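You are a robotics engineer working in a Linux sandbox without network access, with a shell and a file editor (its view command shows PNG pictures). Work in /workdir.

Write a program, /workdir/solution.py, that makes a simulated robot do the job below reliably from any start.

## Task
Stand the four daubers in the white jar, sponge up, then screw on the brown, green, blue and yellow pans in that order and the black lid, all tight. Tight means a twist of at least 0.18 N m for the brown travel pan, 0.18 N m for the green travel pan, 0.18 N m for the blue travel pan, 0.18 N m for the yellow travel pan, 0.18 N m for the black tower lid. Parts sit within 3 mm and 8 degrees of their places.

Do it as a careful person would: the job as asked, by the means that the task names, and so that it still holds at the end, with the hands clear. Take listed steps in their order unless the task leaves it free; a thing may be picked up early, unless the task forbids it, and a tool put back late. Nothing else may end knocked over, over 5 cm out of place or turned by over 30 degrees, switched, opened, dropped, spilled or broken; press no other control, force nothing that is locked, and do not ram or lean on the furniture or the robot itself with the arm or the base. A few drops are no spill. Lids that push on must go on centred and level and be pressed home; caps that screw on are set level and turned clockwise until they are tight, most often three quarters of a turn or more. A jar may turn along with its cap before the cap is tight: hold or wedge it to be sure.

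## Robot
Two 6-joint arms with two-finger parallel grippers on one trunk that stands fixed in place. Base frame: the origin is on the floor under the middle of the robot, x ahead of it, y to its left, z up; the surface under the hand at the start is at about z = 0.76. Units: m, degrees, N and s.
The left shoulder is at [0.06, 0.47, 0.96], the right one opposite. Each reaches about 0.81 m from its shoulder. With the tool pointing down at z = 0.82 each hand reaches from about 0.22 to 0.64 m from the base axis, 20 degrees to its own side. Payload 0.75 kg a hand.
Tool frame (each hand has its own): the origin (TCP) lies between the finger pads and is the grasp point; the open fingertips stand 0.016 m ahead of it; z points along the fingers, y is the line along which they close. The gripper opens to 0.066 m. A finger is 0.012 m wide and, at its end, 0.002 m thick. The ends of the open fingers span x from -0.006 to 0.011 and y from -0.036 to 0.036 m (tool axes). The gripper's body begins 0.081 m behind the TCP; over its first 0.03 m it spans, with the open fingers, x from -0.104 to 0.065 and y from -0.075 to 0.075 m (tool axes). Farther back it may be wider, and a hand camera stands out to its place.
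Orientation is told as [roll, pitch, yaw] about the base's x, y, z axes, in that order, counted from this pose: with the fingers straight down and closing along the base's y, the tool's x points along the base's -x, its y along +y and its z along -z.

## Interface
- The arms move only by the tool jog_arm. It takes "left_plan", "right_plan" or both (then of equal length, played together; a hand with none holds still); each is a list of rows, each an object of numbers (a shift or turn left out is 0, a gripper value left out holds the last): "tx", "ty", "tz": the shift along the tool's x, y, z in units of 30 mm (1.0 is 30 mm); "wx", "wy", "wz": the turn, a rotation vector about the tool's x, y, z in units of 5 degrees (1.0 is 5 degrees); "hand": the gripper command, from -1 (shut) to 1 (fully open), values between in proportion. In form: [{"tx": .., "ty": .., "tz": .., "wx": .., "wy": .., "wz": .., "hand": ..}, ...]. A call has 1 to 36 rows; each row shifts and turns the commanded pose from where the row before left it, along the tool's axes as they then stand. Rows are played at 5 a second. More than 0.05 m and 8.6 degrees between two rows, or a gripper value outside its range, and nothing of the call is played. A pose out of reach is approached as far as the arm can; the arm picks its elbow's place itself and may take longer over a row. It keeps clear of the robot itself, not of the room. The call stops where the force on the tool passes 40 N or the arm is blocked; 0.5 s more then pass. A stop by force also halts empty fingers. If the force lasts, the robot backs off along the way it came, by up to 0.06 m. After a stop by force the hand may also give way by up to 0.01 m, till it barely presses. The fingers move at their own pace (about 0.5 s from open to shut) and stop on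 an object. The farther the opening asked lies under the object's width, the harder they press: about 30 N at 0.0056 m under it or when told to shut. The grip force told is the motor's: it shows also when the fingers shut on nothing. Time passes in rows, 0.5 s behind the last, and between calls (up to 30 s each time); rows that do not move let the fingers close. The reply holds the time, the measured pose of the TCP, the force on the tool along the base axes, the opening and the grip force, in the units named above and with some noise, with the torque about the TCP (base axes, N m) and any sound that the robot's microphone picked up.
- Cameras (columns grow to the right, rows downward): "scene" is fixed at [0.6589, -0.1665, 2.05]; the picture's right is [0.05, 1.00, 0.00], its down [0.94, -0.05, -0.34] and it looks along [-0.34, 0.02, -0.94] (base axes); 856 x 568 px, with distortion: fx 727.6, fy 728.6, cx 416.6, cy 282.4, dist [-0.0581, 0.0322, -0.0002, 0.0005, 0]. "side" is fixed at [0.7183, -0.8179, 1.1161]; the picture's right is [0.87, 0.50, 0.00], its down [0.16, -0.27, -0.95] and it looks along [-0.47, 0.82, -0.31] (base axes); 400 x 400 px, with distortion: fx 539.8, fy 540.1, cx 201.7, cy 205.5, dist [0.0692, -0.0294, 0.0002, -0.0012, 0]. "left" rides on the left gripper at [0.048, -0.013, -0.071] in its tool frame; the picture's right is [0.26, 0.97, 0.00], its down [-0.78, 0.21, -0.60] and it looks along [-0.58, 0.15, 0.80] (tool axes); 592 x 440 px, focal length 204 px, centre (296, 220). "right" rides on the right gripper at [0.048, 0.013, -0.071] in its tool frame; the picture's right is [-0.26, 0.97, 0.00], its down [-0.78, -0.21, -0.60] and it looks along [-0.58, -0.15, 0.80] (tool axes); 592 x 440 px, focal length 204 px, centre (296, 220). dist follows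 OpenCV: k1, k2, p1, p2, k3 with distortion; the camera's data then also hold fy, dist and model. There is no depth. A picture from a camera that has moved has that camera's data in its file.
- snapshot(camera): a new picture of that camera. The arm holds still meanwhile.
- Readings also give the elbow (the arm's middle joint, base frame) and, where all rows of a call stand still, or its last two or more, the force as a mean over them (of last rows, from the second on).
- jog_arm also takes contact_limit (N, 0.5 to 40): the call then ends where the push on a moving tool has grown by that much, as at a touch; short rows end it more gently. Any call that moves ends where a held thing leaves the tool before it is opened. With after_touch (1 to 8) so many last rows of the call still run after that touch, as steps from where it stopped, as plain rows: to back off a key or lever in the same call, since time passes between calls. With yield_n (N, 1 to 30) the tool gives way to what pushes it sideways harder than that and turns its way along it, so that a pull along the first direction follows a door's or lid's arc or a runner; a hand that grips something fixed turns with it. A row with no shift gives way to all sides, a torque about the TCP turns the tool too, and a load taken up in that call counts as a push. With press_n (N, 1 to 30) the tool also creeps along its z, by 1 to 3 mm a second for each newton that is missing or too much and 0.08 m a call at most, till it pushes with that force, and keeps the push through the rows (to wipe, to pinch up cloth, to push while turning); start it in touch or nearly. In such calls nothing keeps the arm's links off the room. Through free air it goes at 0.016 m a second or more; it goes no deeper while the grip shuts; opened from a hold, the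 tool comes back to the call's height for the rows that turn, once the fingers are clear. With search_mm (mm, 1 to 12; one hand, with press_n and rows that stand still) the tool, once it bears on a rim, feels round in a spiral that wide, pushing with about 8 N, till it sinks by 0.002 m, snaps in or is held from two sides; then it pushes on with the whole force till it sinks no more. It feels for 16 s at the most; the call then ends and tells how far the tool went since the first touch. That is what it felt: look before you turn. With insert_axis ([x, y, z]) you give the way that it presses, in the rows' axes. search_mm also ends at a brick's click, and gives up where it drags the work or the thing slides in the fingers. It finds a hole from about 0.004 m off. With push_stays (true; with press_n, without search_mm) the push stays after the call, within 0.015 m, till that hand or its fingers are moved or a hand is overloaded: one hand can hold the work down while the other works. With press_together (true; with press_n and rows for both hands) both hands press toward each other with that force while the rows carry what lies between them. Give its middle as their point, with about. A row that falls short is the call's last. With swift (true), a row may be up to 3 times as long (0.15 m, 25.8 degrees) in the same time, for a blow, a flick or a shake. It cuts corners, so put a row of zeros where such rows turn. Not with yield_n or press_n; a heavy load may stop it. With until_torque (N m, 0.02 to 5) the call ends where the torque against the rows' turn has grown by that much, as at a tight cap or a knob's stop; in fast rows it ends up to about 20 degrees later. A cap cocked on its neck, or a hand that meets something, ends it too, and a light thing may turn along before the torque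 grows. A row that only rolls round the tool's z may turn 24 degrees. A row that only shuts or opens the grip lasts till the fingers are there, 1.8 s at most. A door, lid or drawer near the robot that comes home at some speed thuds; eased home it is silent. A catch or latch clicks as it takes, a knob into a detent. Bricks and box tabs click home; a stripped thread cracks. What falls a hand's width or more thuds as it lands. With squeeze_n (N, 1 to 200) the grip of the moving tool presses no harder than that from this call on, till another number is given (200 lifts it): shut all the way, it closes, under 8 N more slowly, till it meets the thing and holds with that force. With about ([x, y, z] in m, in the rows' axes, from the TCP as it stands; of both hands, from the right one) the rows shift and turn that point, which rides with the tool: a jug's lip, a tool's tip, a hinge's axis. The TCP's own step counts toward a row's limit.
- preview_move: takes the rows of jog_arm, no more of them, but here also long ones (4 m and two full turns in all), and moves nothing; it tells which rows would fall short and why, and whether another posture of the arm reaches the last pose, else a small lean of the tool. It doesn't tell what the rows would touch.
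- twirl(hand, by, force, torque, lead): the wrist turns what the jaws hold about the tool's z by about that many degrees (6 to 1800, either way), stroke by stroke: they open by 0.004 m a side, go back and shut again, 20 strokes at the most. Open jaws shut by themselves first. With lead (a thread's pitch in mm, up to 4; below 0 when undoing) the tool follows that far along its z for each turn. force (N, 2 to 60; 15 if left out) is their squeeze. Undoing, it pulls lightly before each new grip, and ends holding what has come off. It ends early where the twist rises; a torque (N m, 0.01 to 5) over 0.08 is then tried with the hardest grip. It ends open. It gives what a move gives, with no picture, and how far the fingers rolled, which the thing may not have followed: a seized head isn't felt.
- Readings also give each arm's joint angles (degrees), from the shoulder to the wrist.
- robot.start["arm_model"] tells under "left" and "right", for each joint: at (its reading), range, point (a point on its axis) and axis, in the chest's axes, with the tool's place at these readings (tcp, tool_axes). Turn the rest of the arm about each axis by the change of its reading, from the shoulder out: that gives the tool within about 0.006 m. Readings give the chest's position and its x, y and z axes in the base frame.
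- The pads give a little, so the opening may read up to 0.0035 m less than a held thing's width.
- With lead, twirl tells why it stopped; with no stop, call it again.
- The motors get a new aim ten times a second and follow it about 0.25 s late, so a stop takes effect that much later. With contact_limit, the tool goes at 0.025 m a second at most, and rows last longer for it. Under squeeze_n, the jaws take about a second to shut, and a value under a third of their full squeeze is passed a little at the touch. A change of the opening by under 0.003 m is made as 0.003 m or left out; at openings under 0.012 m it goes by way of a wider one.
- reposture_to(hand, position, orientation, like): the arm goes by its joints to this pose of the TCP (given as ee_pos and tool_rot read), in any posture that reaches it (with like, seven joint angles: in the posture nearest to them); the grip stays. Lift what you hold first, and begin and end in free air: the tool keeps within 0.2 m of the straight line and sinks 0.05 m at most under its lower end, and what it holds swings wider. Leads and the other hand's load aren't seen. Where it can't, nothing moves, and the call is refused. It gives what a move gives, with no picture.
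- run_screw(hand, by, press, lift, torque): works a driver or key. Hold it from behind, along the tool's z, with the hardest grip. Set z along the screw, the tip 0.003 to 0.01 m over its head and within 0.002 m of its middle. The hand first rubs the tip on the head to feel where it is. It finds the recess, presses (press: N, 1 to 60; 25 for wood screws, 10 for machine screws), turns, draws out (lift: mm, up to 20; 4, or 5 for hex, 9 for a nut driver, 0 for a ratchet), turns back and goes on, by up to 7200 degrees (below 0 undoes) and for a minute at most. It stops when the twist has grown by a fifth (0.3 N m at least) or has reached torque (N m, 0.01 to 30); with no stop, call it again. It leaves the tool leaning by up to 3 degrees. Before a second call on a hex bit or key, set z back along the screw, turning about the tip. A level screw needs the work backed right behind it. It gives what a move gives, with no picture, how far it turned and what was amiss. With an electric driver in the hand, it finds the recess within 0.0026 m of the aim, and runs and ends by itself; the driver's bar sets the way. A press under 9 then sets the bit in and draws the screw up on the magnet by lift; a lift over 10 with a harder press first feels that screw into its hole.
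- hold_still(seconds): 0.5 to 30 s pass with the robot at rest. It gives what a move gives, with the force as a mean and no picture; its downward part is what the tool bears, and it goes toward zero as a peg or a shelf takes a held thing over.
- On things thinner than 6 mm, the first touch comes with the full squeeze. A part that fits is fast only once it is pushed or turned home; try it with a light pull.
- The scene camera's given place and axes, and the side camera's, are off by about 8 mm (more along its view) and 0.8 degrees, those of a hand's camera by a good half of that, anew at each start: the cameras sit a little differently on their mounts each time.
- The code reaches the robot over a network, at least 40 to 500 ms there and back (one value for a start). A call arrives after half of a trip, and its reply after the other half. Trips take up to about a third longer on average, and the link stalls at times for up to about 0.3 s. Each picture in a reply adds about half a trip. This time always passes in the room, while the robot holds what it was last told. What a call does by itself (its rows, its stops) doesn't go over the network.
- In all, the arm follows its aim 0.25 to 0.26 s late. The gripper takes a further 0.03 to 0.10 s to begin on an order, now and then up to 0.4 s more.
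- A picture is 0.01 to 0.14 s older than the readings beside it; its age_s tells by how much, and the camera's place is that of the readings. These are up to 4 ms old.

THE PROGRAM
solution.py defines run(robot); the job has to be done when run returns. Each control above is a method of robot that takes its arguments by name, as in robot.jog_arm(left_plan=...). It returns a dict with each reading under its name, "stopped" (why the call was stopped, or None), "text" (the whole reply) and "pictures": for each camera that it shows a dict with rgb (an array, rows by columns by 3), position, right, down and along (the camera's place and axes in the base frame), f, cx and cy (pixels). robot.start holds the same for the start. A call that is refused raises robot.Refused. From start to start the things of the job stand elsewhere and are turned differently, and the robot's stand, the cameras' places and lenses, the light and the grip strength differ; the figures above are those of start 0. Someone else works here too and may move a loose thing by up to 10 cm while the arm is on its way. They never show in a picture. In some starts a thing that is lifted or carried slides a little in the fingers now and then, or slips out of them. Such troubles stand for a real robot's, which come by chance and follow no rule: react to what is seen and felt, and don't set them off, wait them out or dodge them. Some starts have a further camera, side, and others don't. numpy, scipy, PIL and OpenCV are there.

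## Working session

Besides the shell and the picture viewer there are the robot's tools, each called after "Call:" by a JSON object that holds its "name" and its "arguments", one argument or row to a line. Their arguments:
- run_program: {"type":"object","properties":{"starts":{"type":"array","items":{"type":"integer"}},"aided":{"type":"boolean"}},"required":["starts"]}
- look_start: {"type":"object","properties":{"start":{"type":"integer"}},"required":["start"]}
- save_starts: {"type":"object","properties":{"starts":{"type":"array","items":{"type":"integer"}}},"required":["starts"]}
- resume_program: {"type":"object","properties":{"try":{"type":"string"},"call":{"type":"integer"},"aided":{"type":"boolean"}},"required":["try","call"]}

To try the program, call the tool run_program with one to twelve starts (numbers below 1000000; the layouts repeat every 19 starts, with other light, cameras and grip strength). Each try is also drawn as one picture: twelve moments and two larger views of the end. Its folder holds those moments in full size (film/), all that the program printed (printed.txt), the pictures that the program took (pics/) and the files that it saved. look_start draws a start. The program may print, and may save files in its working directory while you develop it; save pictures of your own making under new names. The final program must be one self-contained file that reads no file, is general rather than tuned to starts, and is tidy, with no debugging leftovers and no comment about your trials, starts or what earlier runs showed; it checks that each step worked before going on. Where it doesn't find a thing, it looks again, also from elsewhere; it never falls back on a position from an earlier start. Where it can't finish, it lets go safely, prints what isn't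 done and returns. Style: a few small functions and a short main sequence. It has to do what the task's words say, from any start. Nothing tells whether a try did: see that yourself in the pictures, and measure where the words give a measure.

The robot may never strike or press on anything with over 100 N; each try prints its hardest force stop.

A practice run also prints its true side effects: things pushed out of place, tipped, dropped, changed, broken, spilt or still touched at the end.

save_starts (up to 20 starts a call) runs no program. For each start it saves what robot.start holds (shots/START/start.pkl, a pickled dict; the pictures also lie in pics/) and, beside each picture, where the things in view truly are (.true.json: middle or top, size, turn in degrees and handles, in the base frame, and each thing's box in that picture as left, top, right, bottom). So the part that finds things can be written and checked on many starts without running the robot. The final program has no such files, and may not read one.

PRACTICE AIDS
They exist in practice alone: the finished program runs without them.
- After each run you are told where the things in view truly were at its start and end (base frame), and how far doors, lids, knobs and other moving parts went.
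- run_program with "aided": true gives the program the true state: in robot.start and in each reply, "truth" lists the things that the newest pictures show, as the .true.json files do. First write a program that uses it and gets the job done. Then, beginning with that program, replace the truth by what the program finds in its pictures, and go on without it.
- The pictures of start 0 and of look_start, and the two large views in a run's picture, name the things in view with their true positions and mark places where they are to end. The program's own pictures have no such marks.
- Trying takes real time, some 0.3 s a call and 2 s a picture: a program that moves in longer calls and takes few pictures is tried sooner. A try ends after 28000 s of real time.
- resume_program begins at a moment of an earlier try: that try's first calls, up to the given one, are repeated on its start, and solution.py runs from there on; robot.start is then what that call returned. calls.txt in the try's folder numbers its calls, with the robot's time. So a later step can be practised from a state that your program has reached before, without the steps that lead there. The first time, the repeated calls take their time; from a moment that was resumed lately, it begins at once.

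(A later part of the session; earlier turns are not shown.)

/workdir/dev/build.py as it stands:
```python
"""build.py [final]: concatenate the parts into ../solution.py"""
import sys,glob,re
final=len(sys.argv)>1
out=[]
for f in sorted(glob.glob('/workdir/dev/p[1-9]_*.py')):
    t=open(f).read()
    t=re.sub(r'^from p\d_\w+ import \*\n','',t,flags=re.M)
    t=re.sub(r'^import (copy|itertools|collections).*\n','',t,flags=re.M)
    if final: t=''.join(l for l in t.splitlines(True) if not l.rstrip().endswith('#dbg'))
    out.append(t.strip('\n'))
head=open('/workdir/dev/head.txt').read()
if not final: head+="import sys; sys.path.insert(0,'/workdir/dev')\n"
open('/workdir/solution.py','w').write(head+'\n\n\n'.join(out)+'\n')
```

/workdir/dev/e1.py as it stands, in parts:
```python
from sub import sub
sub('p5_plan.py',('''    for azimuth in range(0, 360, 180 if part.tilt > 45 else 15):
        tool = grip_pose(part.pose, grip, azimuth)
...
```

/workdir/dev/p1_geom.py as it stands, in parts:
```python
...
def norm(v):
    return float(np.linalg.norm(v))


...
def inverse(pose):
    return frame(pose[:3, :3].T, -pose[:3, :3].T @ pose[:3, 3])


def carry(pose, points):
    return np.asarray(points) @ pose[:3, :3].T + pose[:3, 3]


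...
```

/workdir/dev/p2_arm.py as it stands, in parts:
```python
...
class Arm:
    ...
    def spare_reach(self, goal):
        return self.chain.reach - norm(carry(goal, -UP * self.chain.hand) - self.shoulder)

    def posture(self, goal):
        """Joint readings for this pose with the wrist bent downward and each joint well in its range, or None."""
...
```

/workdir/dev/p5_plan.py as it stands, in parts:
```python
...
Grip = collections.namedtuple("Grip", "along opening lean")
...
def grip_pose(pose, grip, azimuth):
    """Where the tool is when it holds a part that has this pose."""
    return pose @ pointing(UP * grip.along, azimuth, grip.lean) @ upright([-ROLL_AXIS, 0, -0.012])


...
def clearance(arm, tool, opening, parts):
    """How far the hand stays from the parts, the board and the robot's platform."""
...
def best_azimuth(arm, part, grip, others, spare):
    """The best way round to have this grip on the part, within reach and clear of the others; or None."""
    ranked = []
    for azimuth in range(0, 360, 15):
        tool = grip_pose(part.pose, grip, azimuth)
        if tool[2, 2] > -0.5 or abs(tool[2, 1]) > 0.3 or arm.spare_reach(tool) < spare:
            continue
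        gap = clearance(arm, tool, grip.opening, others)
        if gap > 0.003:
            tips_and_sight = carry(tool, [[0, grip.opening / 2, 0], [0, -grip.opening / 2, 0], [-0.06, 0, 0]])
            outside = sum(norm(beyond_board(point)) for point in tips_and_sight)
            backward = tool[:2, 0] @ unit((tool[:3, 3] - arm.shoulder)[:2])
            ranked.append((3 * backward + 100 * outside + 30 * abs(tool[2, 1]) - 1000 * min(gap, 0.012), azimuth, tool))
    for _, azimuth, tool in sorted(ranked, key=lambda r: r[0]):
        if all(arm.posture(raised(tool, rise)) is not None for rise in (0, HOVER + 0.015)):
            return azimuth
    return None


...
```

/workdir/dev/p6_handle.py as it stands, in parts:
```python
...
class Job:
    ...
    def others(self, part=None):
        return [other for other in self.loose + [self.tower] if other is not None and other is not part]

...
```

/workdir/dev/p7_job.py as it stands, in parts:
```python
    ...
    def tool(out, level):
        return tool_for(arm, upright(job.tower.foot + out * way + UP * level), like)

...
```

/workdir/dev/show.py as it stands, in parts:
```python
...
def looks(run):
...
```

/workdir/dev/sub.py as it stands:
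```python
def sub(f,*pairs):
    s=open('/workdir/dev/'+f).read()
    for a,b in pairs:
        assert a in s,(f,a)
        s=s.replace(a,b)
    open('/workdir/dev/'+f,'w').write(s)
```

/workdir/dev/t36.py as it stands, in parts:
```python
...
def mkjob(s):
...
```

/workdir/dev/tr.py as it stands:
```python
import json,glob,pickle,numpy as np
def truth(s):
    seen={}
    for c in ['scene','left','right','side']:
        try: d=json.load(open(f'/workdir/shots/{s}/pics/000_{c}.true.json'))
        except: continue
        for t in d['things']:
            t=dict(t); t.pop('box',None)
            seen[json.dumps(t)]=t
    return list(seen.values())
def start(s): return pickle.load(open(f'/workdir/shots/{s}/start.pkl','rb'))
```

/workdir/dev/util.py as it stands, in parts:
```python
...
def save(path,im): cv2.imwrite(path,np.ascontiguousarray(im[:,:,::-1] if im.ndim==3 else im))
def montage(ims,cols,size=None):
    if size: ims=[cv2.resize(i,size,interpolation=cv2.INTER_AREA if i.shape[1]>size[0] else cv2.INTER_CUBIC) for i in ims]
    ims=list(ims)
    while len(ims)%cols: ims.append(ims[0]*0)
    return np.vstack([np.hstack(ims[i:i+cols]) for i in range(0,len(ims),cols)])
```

```bash
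cd /workdir/dev; cat > t37.py <<'EOF'
from t36 import *
job=mkjob(6); p=[p for p in job.loose if p.tilt>45][0]; B=inverse(job.right.base)
print(carry(B,p.foot)*1e3,carry(B,p.top)*1e3,p.foot*1e3,[ (o.kind,int(1e3*norm(o.foot-p.foot))) for o in job.others(p) if norm(o.foot-p.foot)<.12])
for arm in (job.right,job.left):
  for lean in (45,-45,60,-60,90,-90,120,-120,135,-135):
    out=[]
    for az in range(0,360,5):
        t=grip_pose(p.pose,Grip(.012,.026,lean),az)
        if t[2,2]<-.5 and abs(t[2,1])<.55: out.append((az,int(1e3*clearance(arm,t,.026,job.others(p))),int(1e3*arm.spare_reach(t)),int(arm.posture(t) is not None)))
    if any(o[3] and o[1]>0 for o in out): print(arm.side,lean,[o for o in out if o[1]>-3])
EOF
python t37.py; ls ../shots/6/pics; python - <<'EOF'
import cv2
a=cv2.imread('/workdir/shots/6/pics/000_scene.png'); cv2.imwrite('/tmp/a.png',cv2.resize(a,None,fx=1.5,fy=1.5))
EOF
```

```text
[ 223.5 -119.9  767. ] [220.5 -92.1 767. ] [-130.   -82.7    1. ] [('yellow', 92)]
right -60 [(205, 1, 79, 1)]
right 90 [(15, 2, 176, 1), (20, 9, 166, 1), (25, 16, 155, 1), (30, 13, 144, 1)]
right -90 [(195, 2, 181, 1), (200, 9, 170, 1), (205, 17, 159, 1), (210, 14, 149, 1)]
right 120 [(5, -1, 283, 1), (10, 2, 272, 1), (15, 6, 261, 1), (20, 11, 250, 1), (25, 16, 238, 1), (30, 14, 227, 1)]
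right -120 [(185, -1, 287, 1), (190, 2, 276, 1), (195, 6, 265, 1), (200, 10, 254, 1), (205, 15, 242, 1), (210, 14, 231, 1)]
right 135 [(5, -2, 314, 1), (10, 0, 304, 1), (15, 2, 294, 1), (20, 0, 283, 1), (25, -2, 273, 1)]
left -60 [(205, 1, 85, 1)]
000_left.json
000_left.png
000_left.true.json
000_right.json
000_right.png
000_right.true.json
000_scene.json
000_scene.png
000_scene.true.json
000_side.json
000_side.png
000_side.true.json
```

View /tmp/a.png

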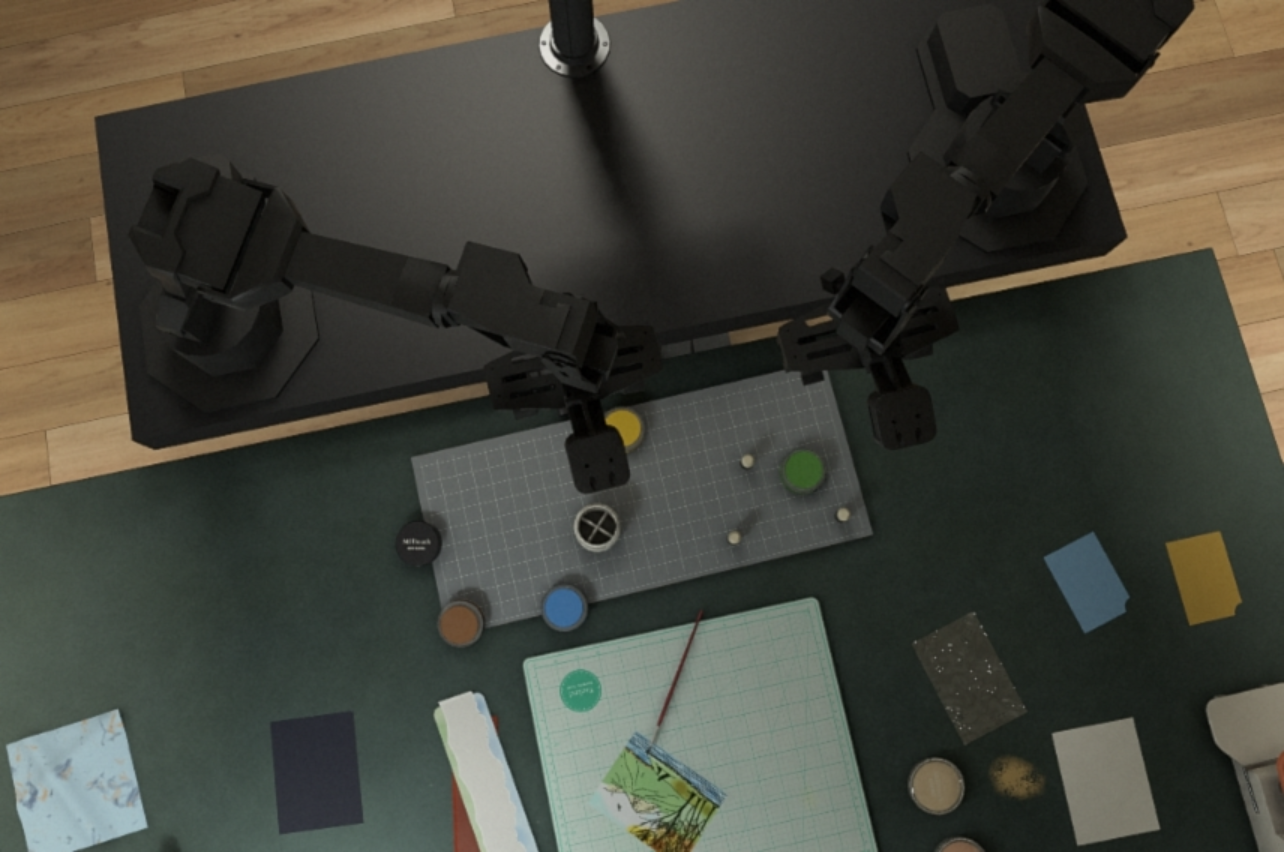

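```bash
cd /workdir/dev; python - <<'EOF'
from sub import sub
sub('p5_plan.py',('range(0, 360, 15):\n        tool = grip_pose','range(0, 360, 10):\n        tool = grip_pose'),('abs(tool[2, 1]) > 0.3 ','abs(tool[2, 1]) > 0.4 '))
EOF
python t36.py 3 5 6 14; python build.py
```

```text
3 9 R0.49 [dau l45 [ -75 -105] R0.42] [dau l24 [-75   0] R0.51] [gre l0 [-75  44] R0.55] [yel l12 [-75  29] R0.53] 2s
5 9 R0.47 [dau l0 [-75  74] R0.55] [dau r-45 [  30 -195] R0.41] [gre r12 [ -60 -105] R0.40] [yel l0 [-75  74] R0.55] 2s
6 9 R0.50 [dau r90 [ -45 -105] R0.41] [dau r-45 [ -30 -120] R0.41] [dau l12 [-30   0] R0.51] [dau l0 [-30  44] R0.55] [dau l0 [-30  44] R0.55] [gre l0 [-30  44] R0.55] 3s
14 9 R0.68 [jar l36 [-45 -30] R0.49] [dau r45 [ 15 -90] R0.49] [dau r45 [ 15 -90] R0.49] [dau l24 [-75  14] R0.51] [gre l12 [-75  29] R0.52] [yel l12 [-75  29] R0.52] [lid r24 [  30 -105] R0.49] 3s
```

Call:
{"name": "run_program", "arguments": {
  "starts": [1,6,9,14],
  "aided": true
}}

```text
start 1: the program ran to its end; ended at 1141 s after 538 calls; force stops 0; side effects: none; picture: runs/029_start1/film.png
truly, at the start (base frame, m): white dauber jar middle [0.393, -0.112, 0.783], turned 97.0 degrees; dauber middle [0.454, -0.057, 0.78], turned 176.0 degrees; dauber middle [0.425, -0.22, 0.78], turned 116.0 degrees; dauber middle [0.329, 0.005, 0.78], turned -98.0 degrees; dauber middle [0.524, -0.056, 0.774], turned -7.0 degrees; brown travel pan middle [0.302, -0.242, 0.775], turned -2.0 degrees; green travel pan middle [0.355, 0.13, 0.775], turned -60.0 degrees; blue travel pan middle [0.485, -0.145, 0.775], turned 173.0 degrees; yellow travel pan middle [0.469, 0.013, 0.775], turned 14.0 degrees; black tower lid middle [0.421, -0.302, 0.773], turned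 116.0 degrees; grey project board middle [0.386, -0.09, 0.763], turned -91.0 degrees
truly, at the end (base frame, m): white dauber jar middle [0.394, -0.112, 0.783], turned 89.0 degrees; dauber middle [0.384, -0.103, 0.784], turned 157.0 degrees; dauber middle [0.404, -0.103, 0.784], turned 139.0 degrees; dauber middle [0.404, -0.123, 0.784], turned -123.0 degrees; dauber middle [0.383, -0.121, 0.784], turned -72.0 degrees; brown travel pan middle [0.394, -0.112, 0.805], turned -118.0 degrees; green travel pan middle [0.394, -0.112, 0.819], turned 160.0 degrees; blue travel pan middle [0.394, -0.112, 0.833], turned 26.0 degrees; yellow travel pan middle [0.394, -0.112, 0.847], turned -127.0 degrees; black tower lid middle [0.421, -0.302, 0.773], turned 116.0 degrees; grey project board middle [0.386, -0.09, 0.763], turned -91.0 degrees; navy card middle [0.64, -0.47, 0.76], turned -4.0 degrees; red rubber stamp strip middle [0.727, -0.294, 0.762], turned -99.0 degrees; cloud stencil pack middle [0.722, -0.274, 0.764], turned -81.0 degrees; fine red paintbrush middle [0.624, -0.041, 0.768], turned -33.0 degrees; landscape card middle [0.748, -0.088, 0.767], turned -136.0 degrees
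] moved [ 0.3 -0.7 -0. ]
   tower [  6.8 -21.9  57.2] tilt [ 3.9 -4.8] level 57.2 q 1.00
survey blu[  8 -23] yel[ 82 104] lid[  38 -211] {}
== step 4 3 3 call 415 pic 69
move yellow left Grip(along=0.0095, opening=0.066, lean=24) 310 to [-75.  30.   0.]
   seen yellow [ 82.  103.9  -0. ] tilt [ 0.1 -0.1] moved [ 0.  -0.1 -0. ]
   move 1.2 [ 1.5  1.  -1.9] [-1.1  1.8 -2.9] [-1.7 -0.8 -2. ] [-1.6 -0.2 -1.5] [-0.8 -0.3 -1.3] 0.1
   grip 0.0523 30.2 [-0.5  0.3  1.6]
   load 71 [ 6.8  0.1 22.6] tilt [-23.5  -0.1] was [ 6.3  0.  22.3] tilt [-23.   -0.1] q 1.00
   seen yellow [-74.8  29.5  -0.1] tilt [0. 0.] moved [ 0.2 -0.5 -0.1]
   grip 0.0517 30.1 [ 0.2 -0.4  0.1]
   load 73 [ 2.2  0.2 22.3] tilt [ 0.3 -0.4] was [ 3.2  0.  21.6] tilt [ 0.2 -0.1] q 0.97
   seen blue [  7.8 -23.1  57.2] tilt [0. 0.] moved [ 0.3  0.1 -0. ]
   load 74 [ 2.1  0.3 22.3] tilt [ 0.6 -0.6] was [ 2.2  0.2 22.3] tilt [ 0.3 -0.4] q 0.96
   move 0.9 [-0.7  1.9  0.5] [-1.   1.2  0.5] [ 0.8 -0.4  0.6] [ 0.7 -0.3  0.7] 0.5
   lowered [-0.8  0.7  2.5]
   pressed [2.1 4.  1.4] [  9.9 -19.1  72.6] tilt [-0.7 -1. ] None
   load 75 [ 2.1  0.1 22.1] tilt [ 0.8 -0.4] was [ 2.1  0.3 22.3] tilt [ 0.6 -0.6] q 1.00
   run down [4.7 1.1 0.2] [ 12.5 -22.   71.4] tilt [-1.8 -0.9]
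   look 76 [-1.  -1.5  0.8]
   load 77 [ 2.1 -0.  22. ] tilt [ 0.8 -0.2] was [ 2.1  0.1 22.1] tilt [ 0.8 -0.4] q 1.00
 5:0.11/-0.14 10:0.21/-0.13 13:0.25/-0.17 16:0.25/-0.21 19:0.27/-0.19 22:0.31/-0.21 23.25:0.39/-0.26 24.5:0.36/-0.30 25.75:0.34/-0.29 27:0.34/-0.28 28.25:0.37/-0.31 29.5:0.38/-0.32 30.75:0.38/-0.27 32:0.74/-0.58
   load 79 [ 2.   0.1 22.1] tilt [ 1.1 -0.5] was [ 2.1 -0.  22. ] tilt [ 0.8 -0.2] q 0.97
   seen yellow [  8.7 -22.3  71.3] tilt [0. 0.] moved [0.9 0.8 0.1]
   tower [  9.4 -22.5  72.5] tilt [-2.3  0.5] level 71.2 q 1.00
survey yel[  8 -23] lid[  38 -211] {}
== step 4 4 4 call 507 pic 81
Trouble: the lid is not where it was
   at call 510 pic 82
survey yel[  8 -23] lid[  38 -211] {}
== step 4 4 4 call 514 pic 83
Trouble: the lid is not where it was
   at call 517 pic 84
survey yel[  8 -23] lid[  38 -211] {}
== step 4 4 4 call 521 pic 85
Trouble: the lid is not where it was
   at call 524 pic 86
survey yel[  8 -23] lid[  38 -211] {}
== step 4 4 4 call 528 pic 87
Trouble: the lid is not where it was
   at call 531 pic 88
survey yel[  8 -23] lid[  38 -211] {}
== step 4 4 4 call 535 pic 89
Trouble: the lid is not where it was
   at call 538 pic 90
Not done: 0 daubers are not in the jar; not on and tight: lid.

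start 6: the program ran to its end; ended at 664 s after 360 calls; force stops 0; side effects: none; picture: runs/029_start6/film.png
truly, at the start (base frame, m): white dauber jar middle [0.381, -0.093, 0.783], turned -44.0 degrees; dauber middle [0.222, -0.106, 0.767], turned 95.0 degrees; dauber middle [0.341, 0.098, 0.78], turned -112.0 degrees; dauber middle [0.426, 0.194, 0.78], turned -17.0 degrees; dauber middle [0.426, 0.062, 0.78], turned 127.0 degrees; brown travel pan middle [0.457, -0.272, 0.775], turned -97.0 degrees; green travel pan middle [0.364, 0.162, 0.775], turned 65.0 degrees; blue travel pan middle [0.464, -0.15, 0.775], turned 81.0 degrees; yellow travel pan middle [0.27, -0.04, 0.775], turned 58.0 degrees; black tower lid middle [0.354, -0.305, 0.771], turned 77.0 degrees; grey project board middle [0.352, -0.035, 0.763], turned -89.0 degrees; fine red paintbrush middle [0.574, -0.041, 0.768], turned -33.0 degrees
truly, at the end (base frame, m): white dauber jar middle [0.31, -0.155, 0.783], turned -114.0 degrees; dauber middle [0.222, -0.106, 0.767], turned 95.0 degrees; dauber middle [0.316, -0.168, 0.784], turned -68.0 degrees; dauber middle [0.306, -0.141, 0.784], turned 88.0 degrees; dauber middle [0.323, -0.15, 0.784], turned 77.0 degrees; brown travel pan middle [0.457, -0.272, 0.775], turned -97.0 degrees; green travel pan middle [0.364, 0.162, 0.775], turned 65.0 degrees; blue travel pan middle [0.464, -0.15, 0.775], turned 81.0 degrees; yellow travel pan middle [0.27, -0.04, 0.775], turned 58.0 degrees; black tower lid middle [0.354, -0.305, 0.771], turned 77.0 degrees; blue card offcut middle [0.565, 0.47, 0.76], turned 14.0 degrees
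48
move dauber left Grip(along=0.0185, opening=0.026, lean=0) 300 to [-30.  45.   0.]
   seen dauber [ 80.1 227.2   0. ] tilt [ 0.1 -0. ] moved [0.1 1.1 0. ]
   grip 0.0135 13.0 [ 0.8 -0.2 -0.4]
   look 50 [-0.8 -1.6 -1.2]
   load 50 [ 4.8 -0.1 30. ] tilt [-0.1  0. ] was [ 3.8 -0.  30. ] tilt [-0.3  0. ] q 1.00
   seen dauber [-28.6  45.2   0. ] tilt [0. 0.] moved [1.4 0.2 0. ]
   grip 0.0135 12.8 [ 0.7 -0.4 -0.5]
   load 52 [ 5.7  0.3 30.2] tilt [ 0.3 -0.1] was [ 3.7  0.  30. ] tilt [ 0. -0.] q 1.00
Trouble: the dauber has slipped in the fingers
   at call 239 pic 52
   load 53 [ 5.6  0.1 30.2] tilt [ 0.2 -0.1] was [ 3.7  0.  30. ] tilt [ 0. -0.] q 1.00
   look 55 [0.2 1.6 0. ]
   look 57 [ 1.1 -1.1  0.5]
   look 58 [0.3 1.6 0.2]
survey jar[ -46 -120] dau[ 17 -58] bro[ 100 -241] gre[ 17 196] blu[ 109 -118] yel[-82  -3] lid[  -6 -269]t10 {'dauber': 1}
== step 2 0 0 call 269 pic 59
   seen dauber [ 17.4 -57.8   0. ] tilt [0. 0.] moved [0.  0.5 0. ]
   grip 0.0135 12.9 [ 0.8 -0.3 -0.5]
   load 61 [ 2.7 -0.2 29.9] tilt [-0.1  0. ] was [ 3.9 -0.  30. ] tilt [-0.1  0.1] q 1.00
   seen jar [ -44.9 -119.3    0.1] tilt [ 0.  -0.2] moved [0.7 0.3 0.1]
   slots 64.0 0.44 [25, 21, 99, 99]
   load 62 [ 2.7 -0.2 29.9] tilt [ 0.1 -0.1] was [ 2.7 -0.2 29.9] tilt [-0.1  0. ] q 1.00
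   in [-1.6 -1.2 21.8]
   load 63 [ 2.4  0.2 29.8] tilt [0.3 0. ] was [ 2.7 -0.2 29.9] tilt [ 0.1 -0.1] q 1.00
   seen jar [ -45.  -119.5    0.1] tilt [ 0.  -0.2] moved [-0.1 -0.1 -0. ]
   slots 60.0 0.44 [97, 20, 97, 98]
survey jar[ -46 -120] bro[ 100 -241] gre[ 17 196] blu[ 109 -118] yel[-82  -3] lid[  -6 -269]t10 {'dauber': 1}
== step 3 0 0 call 305 pic 70
Trouble: no loose dauber was found
   at call 305 pic 70
   look 72 [-0.5  1.7 -0.1]
   look 74 [ 0.6 -1.4  0.5]
survey jar[ -46 -120] bro[ 100 -241] gre[ 17 196] blu[ 109 -118] yel[-82  -3] lid[  -6 -269]t10 {'dauber': 1}
== step 3 0 0 call 322 pic 76
Trouble: no loose dauber was found
   at call 322 pic 76
   look 78 [-0.8  1.9  0. ]
survey jar[ -46 -120] bro[ 100 -241] gre[ 17 196] blu[ 109 -118] yel[-82  -3] lid[  -6 -269]t10 {'dauber': 1}
== step 3 0 0 call 339 pic 82
Trouble: no loose dauber was found
   at call 339 pic 82
   look 84 [-0.9  1.8 -0.2]
survey jar[ -46 -120] bro[ 100 -241] gre[ 17 196] blu[ 109 -118] yel[-82  -3] lid[  -6 -269]t10 {'dauber': 1}
== step 3 0 0 call 356 pic 88
Trouble: no loose dauber was found
   at call 356 pic 88
Not done: 1 daubers are not in the jar; not on and tight: brown, green, blue, yellow, lid.

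start 9: the program ran to its end; ended at 1545 s after 795 calls; force stops 0; side effects: none; picture: runs/029_start9/film.png
truly, at the start (base frame, m): white dauber jar middle [0.464, 0.059, 0.783], turned -52.0 degrees; dauber middle [0.516, -0.108, 0.78], turned -164.0 degrees; dauber middle [0.385, -0.06, 0.78], turned 97.0 degrees; dauber middle [0.334, -0.184, 0.78], turned 71.0 degrees; dauber middle [0.409, 0.204, 0.78], turned -131.0 degrees; brown travel pan middle [0.541, -0.199, 0.775], turned 138.0 degrees; green travel pan middle [0.411, -0.132, 0.775], turned -149.0 degrees; blue travel pan middle [0.437, -0.244, 0.775], turned 180.0 degrees; yellow travel pan middle [0.498, 0.211, 0.775], turned -18.0 degrees; black tower lid middle [0.354, -0.247, 0.773], turned -135.0 degrees; grey project board middle [0.442, -0.007, 0.763], turned -91.0 degrees
truly, at the end (base frame, m): white dauber jar middle [0.361, -0.076, 0.783], turned 152.0 degrees; dauber middle [0.375, -0.072, 0.784], turned 47.0 degrees; dauber middle [0.368, -0.089, 0.784], turned -12.0 degrees; dauber middle [0.349, -0.08, 0.784], turned -74.0 degrees; dauber middle [0.357, -0.062, 0.784], turned 168.0 degrees; brown travel pan middle [0.361, -0.076, 0.805], turned 102.0 degrees; green travel pan middle [0.361, -0.076, 0.819], turned 12.0 degrees; blue travel pan middle [0.361, -0.076, 0.833], turned 49.0 degrees; yellow travel pan middle [0.361, -0.076, 0.847], turned -70.0 degrees; black tower lid middle [0.361, -0.076, 0.858], turned 102.0 degrees
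d [-2.3 -1.4 -0. ]
   grip 0.0518 33.0 [-0.6 -0.2  0.4]
   load 105 [ 1.7  0.1 22.2] tilt [-0.  -0.3] was [ 2.4  0.  21.9] tilt [ 0.1 -0.2] q 0.96
   seen blue [-75.3 -71.7  57.2] tilt [ 0. -0.] moved [-0.4  0.3  0. ]
   load 106 [ 1.5 -0.  22.4] tilt [0.3 0. ] was [ 1.7  0.1 22.2] tilt [-0.  -0.3] q 0.97
   lowered [ 0.8 -0.6  1.3]
   pressed [3.3 1.8 1.2] [-72.  -70.   72.4] tilt [-0.7 -0.5] None
   look 107 [-1.5 -0.3  0.1]
   load 107 [ 1.6  0.1 22.3] tilt [ 0.3 -0.5] was [ 1.5 -0.  22.4] tilt [0.3 0. ] q 0.99
   run down [ 3.4  2.2 -0.1] [-71.9 -69.6  71.1] tilt [-2.1 -1. ]
   load 109 [ 1.7 -0.  22. ] tilt [ 0.2 -0.1] was [ 1.6  0.1 22.3] tilt [ 0.3 -0.5] q 0.98
 5:0.11/-0.03 10:0.16/-0.12 15:0.25/-0.16 18:0.29/-0.21 21:0.31/-0.24 22.25:0.35/-0.24 23.5:0.35/-0.25 24.75:0.36/-0.25 26:0.39/-0.30 27.25:0.38/-0.25 28.5:0.39/-0.28 29.75:0.40/-0.30 31:0.41/-0.33 32.25:0.39/-0.29 33.5:0.37/-0.28 34.75:0.79/-0.62
   load 111 [ 1.4 -0.  22.2] tilt [ 0.8 -0.3] was [ 1.7 -0.  22. ] tilt [ 0.2 -0.1] q 0.97
   seen yellow [-77.8 -72.2  71.3] tilt [0. 0.] moved [-2.5 -0.4  0.1]
   tower [-77.  -72.1  72.7] tilt [-2.6 -0.3] level 71.2 q 1.00
survey yel[-77 -72] lid[ -84 -242] {}
== step 4 4 4 call 731 pic 113
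   seen lid [ -83.7 -242.    -0. ] tilt [-0.  0.] moved [ 0.5  0.1 -0. ]
   grip 0.0529 33.3 [0.  0.4 0.3]
   look 115 [ 1.1  1.3 -0.5]
   load 115 [ 2.8 -0.2 21.6] tilt [0.8 0.6] was [ 3.   0.  21.8] tilt [-0.2 -0. ] q 0.71
   seen yellow [-77.3 -72.1  71.2] tilt [ 0. -0.] moved [0.2 0.2 0. ]
   load 116 [ 2.7  0.  21.8] tilt [0.3 0.7] was [ 2.8 -0.2 21.6] tilt [0.8 0.6] q 0.90
   lowered [-0.5 -0.9  2.5]
   pressed [3.3 2.7 1.9] [-74.  -69.4  87.1] tilt [-0.8 -0.9] None
   load 117 [ 2.7 -0.2 22. ] tilt [-0.4 -0.2] was [ 2.7  0.  21.8] tilt [0.3 0.7] q 0.97
   run down [5.  0.8 0.2] [-72.3 -71.3  85.5] tilt [-2.2 -0.8]
   load 119 [ 2.6 -0.1 22.1] tilt [-0.3 -0.5] was [ 2.7 -0.2 22. ] tilt [-0.4 -0.2] q 0.99
 5:0.16/-0.12 10:0.25/-0.13 13:0.29/-0.21 16:0.35/-0.23 17.25:0.31/-0.24 18.5:0.37/-0.29 19.75:0.36/-0.30 21:0.37/-0.28 22.25:0.38/-0.29 23.5:0.42/-0.29 24.75:0.42/-0.27 26:0.41/-0.31 27.25:0.42/-0.27 28.5:0.78/-0.61
   load 121 [ 2.4 -0.2 22.2] tilt [ 0.2 -1.2] was [ 2.6 -0.1 22.1] tilt [-0.3 -0.5] q 1.00
   seen lid [-80.4 -71.   85.2] tilt [0. 0.] moved [-3.1  1.1  0. ]
   tower [-80.8 -70.8  85.2] tilt [ 3.  -0.9] level 85.2 q 1.00
survey lid[-81 -71] {}
The daubers are in the jar, and the pans and the lid are on and tight.
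DONE troubles 2 calls 795

start 14: the program ran to its end; ended at 284 s after 143 calls; force stops 0; side effects: none; picture: runs/029_start14/film.png
truly, at the start (base frame, m): white dauber jar middle [0.502, 0.044, 0.783], turned -80.0 degrees; dauber middle [0.533, 0.124, 0.774], turned -85.0 degrees; dauber middle [0.275, -0.082, 0.767], turned -89.0 degrees; dauber middle [0.275, 0.011, 0.767], turned -89.0 degrees; dauber middle [0.322, -0.047, 0.78], turned -41.0 degrees; brown travel pan middle [0.457, -0.292, 0.775], turned 151.0 degrees; green travel pan middle [0.467, 0.176, 0.775], turned 49.0 degrees; blue travel pan middle [0.342, -0.15, 0.775], turned 29.0 degrees; yellow travel pan middle [0.424, 0.03, 0.775], turned -164.0 degrees; black tower lid middle [0.507, -0.082, 0.773], turned -87.0 degrees; grey project board middle [0.405, -0.05, 0.763], turned -90.0 degrees; fine red paintbrush middle [0.624, -0.041, 0.768], turned -33.0 degrees
truly, at the end (base frame, m): white dauber jar middle [0.359, -0.08, 0.783], turned -105.0 degrees; dauber middle [0.533, 0.124, 0.774], turned -85.0 degrees; dauber middle [0.275, -0.082, 0.767], turned -89.0 degrees; dauber middle [0.275, 0.011, 0.767], turned -89.0 degrees; dauber middle [0.436, -0.05, 0.78], turned -178.0 degrees; brown travel pan middle [0.457, -0.292, 0.775], turned 151.0 degrees; green travel pan middle [0.467, 0.176, 0.775], turned 49.0 degrees; blue travel pan middle [0.342, -0.15, 0.775], turned 29.0 degrees; yellow travel pan middle [0.424, 0.03, 0.775], turned -164.0 degrees; black tower lid middle [0.507, -0.082, 0.773], turned -87.0 degrees; grey project board middle [0.405, -0.05, 0.763], turned -90.0 degrees; fine red paintbrush middle [0.624, -0.041, 0.768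], turned -33.0 degrees
0.  30.4] tilt [ 0.4 -0. ] q 0.94
   seen jar [ 14.4 -21.5  -0. ] tilt [ 0.  -0.1] moved [60.2  8.  -0. ]
Trouble: the jar has been moved
   at call 53 pic 13
   load 14 [ 3.3 -0.2 30.2] tilt [ 0.7 -0.1] was [ 3.3 -0.1 30.3] tilt [ 0.6 -0.1] q 1.00
survey jar[ 14 -23] dau[-59  15] dau[128 173] dau[-116  -32]t90 dau[-116   61]t90 bro[  52 -242] gre[ 62 226] blu[ -63 -101] yel[19 79] lid[101 -33] {}
== step 0 0 0 call 68 pic 15
move jar right Grip(along=0.014, opening=0.066, lean=12) 50 to [-45. -30.   0.]
   seen jar [ 14.4 -21.5  -0. ] tilt [-0.1 -0.1] moved [ 0.7  1.1 -0. ]
   move 1.2 [3.  0.2 0. ] [-0.3  0.4  1.7] [3.1 0.4 1.3] [ 2.3  0.3 -0.6] [-1.  -0.3 -0.3] 0.5
   grip 0.053 27.2 [ 0.5  0.6 -0.7]
   load 17 [ 5.8 -0.1 25. ] tilt [-11.7  -0.1] was [ 6.4  0.  25. ] tilt [-11.9  -0.1] q 0.71
survey jar[-46 -31] dau[-59  15] dau[128 173] dau[-116  -32]t90 dau[-116   61]t90 bro[  52 -242] gre[ 62 226] blu[ -63 -101] yel[19 79] lid[101 -32] {}
== step 0 0 0 call 94 pic 18
   seen dauber [-58.3  16.   -0. ] tilt [0. 0.] moved [ 0.2  0.6 -0. ]
   grip 0.0134 15.5 [ 0.3 -0.   0.8]
   load 20 [ 5.4 -0.1 31.2] tilt [ 0.4 -0.2] was [ 3.2  0.  31.3] tilt [ 0.1 -0.1] q 1.00
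Trouble: the dauber has slipped in the fingers
   at call 106 pic 20
   load 21 [ 5.4 -0.1 31.2] tilt [ 0.4 -0.2] was [ 3.2  0.  31.3] tilt [ 0.1 -0.1] q 1.00
survey jar[-46 -31] dau[30 -1] dau[128 173] dau[-116  -32]t90 dau[-116   61]t90 bro[  52 -242] gre[ 62 226] blu[ -63 -101] yel[19 79] lid[101 -32] {}
== step 0 0 0 call 122 pic 22
move dauber right Grip(along=0.012, opening=0.026, lean=-45) 160 to [ -75. -180.    0.]
Trouble: the dauber is not where it was
   at call 124 pic 23
survey jar[-46 -31] dau[30 -1] dau[128 173] dau[-116  -32]t90 dau[-116   61]t90 bro[  52 -242] gre[ 62 226] blu[ -63 -101] yel[19 79] lid[101 -33] {}
== step 0 0 0 call 129 pic 24
move dauber right Grip(along=0.012, opening=0.026, lean=-45) 160 to [ -75. -180.    0.]
Trouble: the dauber is not where it was
   at call 131 pic 25
survey jar[-46 -31] dau[30 -1] dau[128 173] dau[-116  -32]t90 dau[-116   61]t90 bro[  52 -242] gre[ 62 226] blu[ -63 -101] yel[19 79] lid[101 -32] {}
== step 0 0 0 call 136 pic 26
move dauber right Grip(along=0.012, opening=0.026, lean=-45) 160 to [ -75. -180.    0.]
   seen dauber [-115.5  -32.9    1.2] tilt [-57.3   2.2] moved [ 0.3 -1.  -0. ]
Trouble: the right arm is held up
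   at call 141 pic 27
Not done: 4 daubers are not in the jar; not on and tight: brown, green, blue, yellow, lid.
```

```bash
cd /workdir/dev; cat > t38.py <<'EOF'
from show import *
ims=[]
for run,ns in (('029_start1',[82]),('029_start14',[23,27]),('029_start6',[71,73,74])):
    V=looks(run)
    for n in ns:
        im=np.clip(V[n].rgb*1.2,0,255).astype('u1'); cv2.putText(im,'%s %d'%(run,n),(3,14),0,.5,(255,255,0)); ims.append(im)
save('/tmp/a.png',montage(ims,3))
EOF
python t38.py; grep -n -B3 -A3 Trouble ../runs/029_start9/printed.txt | head -40; grep -n -B3 Trouble ../runs/029_start6/printed.txt | head -30; tail -8 ../runs/029_start14/calls.txt | cut -c1-250
```

```text
102-   load 51 [ 2.7  0.1 23.6] tilt [ 0.3 -0.4] was [ 2.9 -0.1 23.8] tilt [-0.2  0.1] q 0.99
103-   lowered [1.4 1.4 3.9]
104-   pressed [2.9 3.  3.8] [-66.2 -52.4  33. ] tilt [-0.7 -0.7] None
105:Trouble: the brown does not go onto the neck
106-   at call 291 pic 51
107-   load 52 [ 2.8 -0.  23.7] tilt [ 0.5 -0.2] was [ 2.7  0.1 23.6] tilt [ 0.3 -0.4] q 1.00
108-survey jar[-69 -54] bro[ 30 -46] gre[ -29 -126] blu[  -1 -237] yel[ 52 219] lid[ -84 -242] {}
--
134-   run down [3.9 3.8 0.4] [-61.8 -47.7  29.6] tilt [-3.1 -0.3]
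135-   look 64 [ 2.1 -0.2 -0.6]
136-   load 65 [ 2.1 -0.1 22.9] tilt [ 1.6 -0. ] was [ 2.  -0.1 23.2] tilt [ 1.8 -0.2] q 0.99
137:Trouble: the left arm is held up
138-   at call 386 pic 66
139-   load 67 [ 2.5 -0.1 21.3] tilt [8.  1.5] was [ 2.1 -0.1 22.9] tilt [ 1.6 -0. ] q 0.70
140-survey bro[-56 -31] gre[ -29 -126] blu[  -1 -237] yel[ 52 219] lid[ -84 -242] {}
56-   seen dauber [-28.6  45.2   0. ] tilt [0. 0.] moved [1.4 0.2 0. ]
57-   grip 0.0135 12.8 [ 0.7 -0.4 -0.5]
58-   load 52 [ 5.7  0.3 30.2] tilt [ 0.3 -0.1] was [ 3.7  0.  30. ] tilt [ 0. -0.] q 1.00
59:Trouble: the dauber has slipped in the fingers
--
76-   slots 60.0 0.44 [97, 20, 97, 98]
77-survey jar[ -46 -120] bro[ 100 -241] gre[ 17 196] blu[ 109 -118] yel[-82  -3] lid[  -6 -269]t10 {'dauber': 1}
78-== step 3 0 0 call 305 pic 70
79:Trouble: no loose dauber was found
--
82-   look 74 [ 0.6 -1.4  0.5]
83-survey jar[ -46 -120] bro[ 100 -241] gre[ 17 196] blu[ 109 -118] yel[-82  -3] lid[  -6 -269]t10 {'dauber': 1}
84-== step 3 0 0 call 322 pic 76
85:Trouble: no loose dauber was found
--
87-   look 78 [-0.8  1.9  0. ]
88-survey jar[ -46 -120] bro[ 100 -241] gre[ 17 196] blu[ 109 -118] yel[-82  -3] lid[  -6 -269]t10 {'dauber': 1}
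89-== step 3 0 0 call 339 pic 82
90:Trouble: no loose dauber was found
--
92-   look 84 [-0.9  1.8 -0.2]
93-survey jar[ -46 -120] bro[ 100 -241] gre[ 17 196] blu[ 109 -118] yel[-82  -3] lid[  -6 -269]t10 {'dauber': 1}
94-== step 3 0 0 call 356 pic 88
95:Trouble: no loose dauber was found
136 270.6 s snapshot
137 277.7 s jog_arm
138 277.8 s snapshot
139 278.9 s jog_arm
140 279.6 s jog_arm
141 280.6 s jog_arm
142 281.8 s jog_arm
143 284.0 s jog_armTraceback (most recent call last):
  File "/workdir/dev/t38.py", line 7, in <module>
    save('/tmp/a.png',montage(ims,3))
                      ~~~~~~~^^^^^^^
  File "/workdir/dev/util.py", line 14, in montage
    return np.vstack([np.hstack(ims[i:i+cols]) for i in range(0,len(ims),cols)])
                      ~~~~~~~~~^^^^^^^^^^^^^^^
    return _nx.concatenate(arrs, 1, dtype=dtype, casting=casting)
           ~~~~~~~~~~~~~~~^^^^^^^^^^^^^^^^^^^^^^^^^^^^^^^^^^^^^^^
ValueError: all the input array dimensions except for the concatenation axis must match exactly, but along dimension 0, the array at index 0 has size 568 and the array at index 1 has size 440
```

View /tmp/a.png

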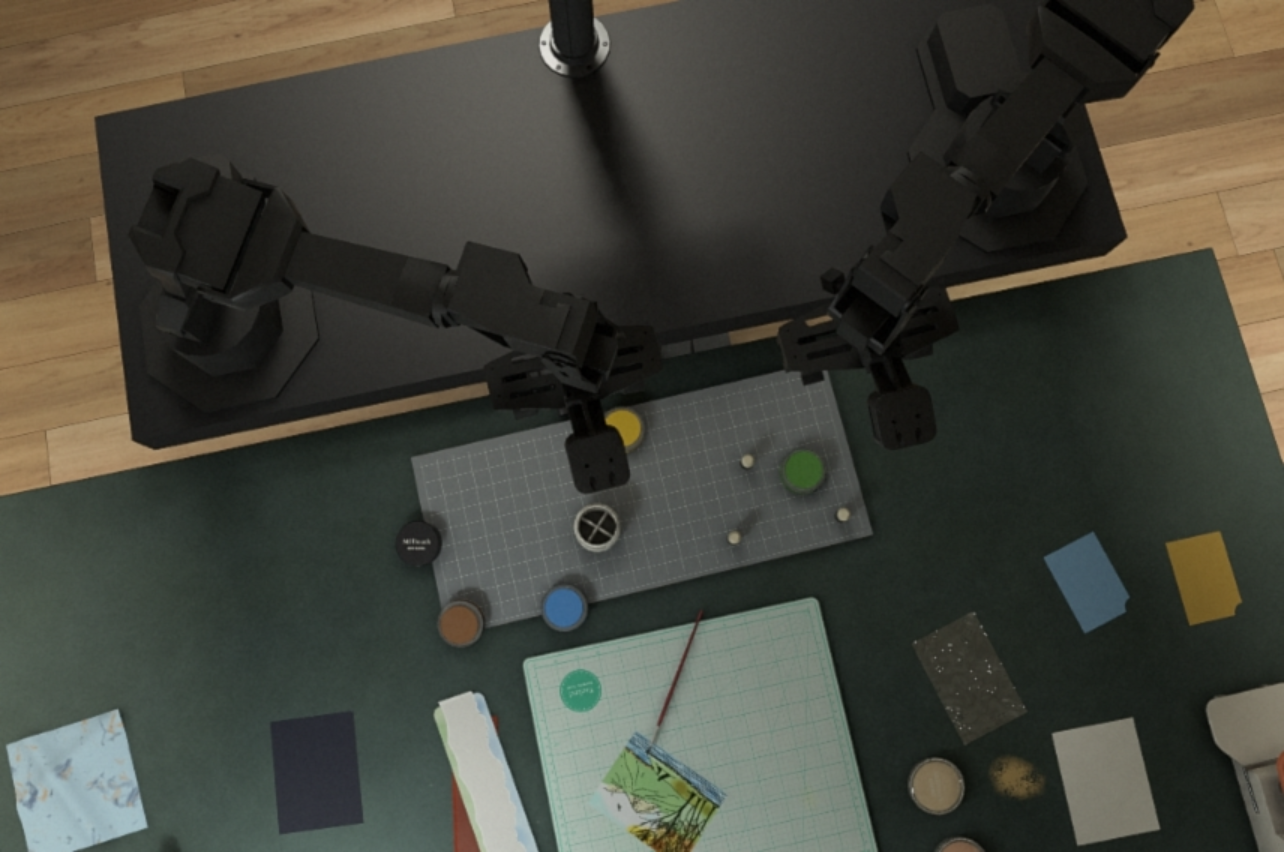

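```bash
cd /workdir/dev; cat logrobot.py; cat > t38.py <<'EOF'
from show import *
ims=[]
for run,ns in (('029_start1',[82]),('029_start14',[23,27]),('029_start6',[71,72,73])):
    V=looks(run)
    for n in ns:
        print(run,n,V[n].cam)
        im=cv2.resize(np.clip(V[n].rgb*1.2,0,255).astype('u1'),(592,440)); cv2.putText(im,'%s %d'%(run,n),(3,14),0,.5,(255,255,0)); ims.append(im)
save('/tmp/a.png',montage(ims,3))
EOF
python t38.py
```

```text
import pickle,numpy as np
class Log:
    def __init__(s,robot):
        s.robot=robot; s.start=robot.start; s.Refused=robot.Refused; s.n=0; s.pics=0; s.truth=robot.start.get('truth')
        s.f=open('log.pkl','wb'); s.put('start',{},robot.start)
    def put(s,name,kw,r):
        pickle.dump((name,kw,r),s.f); s.f.flush()
    def note(s,**kw): s.put('note',kw,None)
    def __getattr__(s,name):
        def call(**kw):
            r=getattr(s.robot,name)(**kw); s.n+=1; s.put(name,kw,r)
            if name=='snapshot': s.pics+=1; s.truth=r.get('truth')
            for l in r.get('text','').split('\n'):
                if 'sound' in l or 'hear' in l: print('   SOUND',s.n,l)
            return r
        return call
def readlog(path):
    f=open(path+'/log.pkl','rb'); out=[]
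    while True:
        try: out.append(pickle.load(f))
        except EOFError: return out
029_start1 82 right
029_start14 23 right
029_start14 27 right
029_start6 71 scene
029_start6 72 right
029_start6 73 right
```

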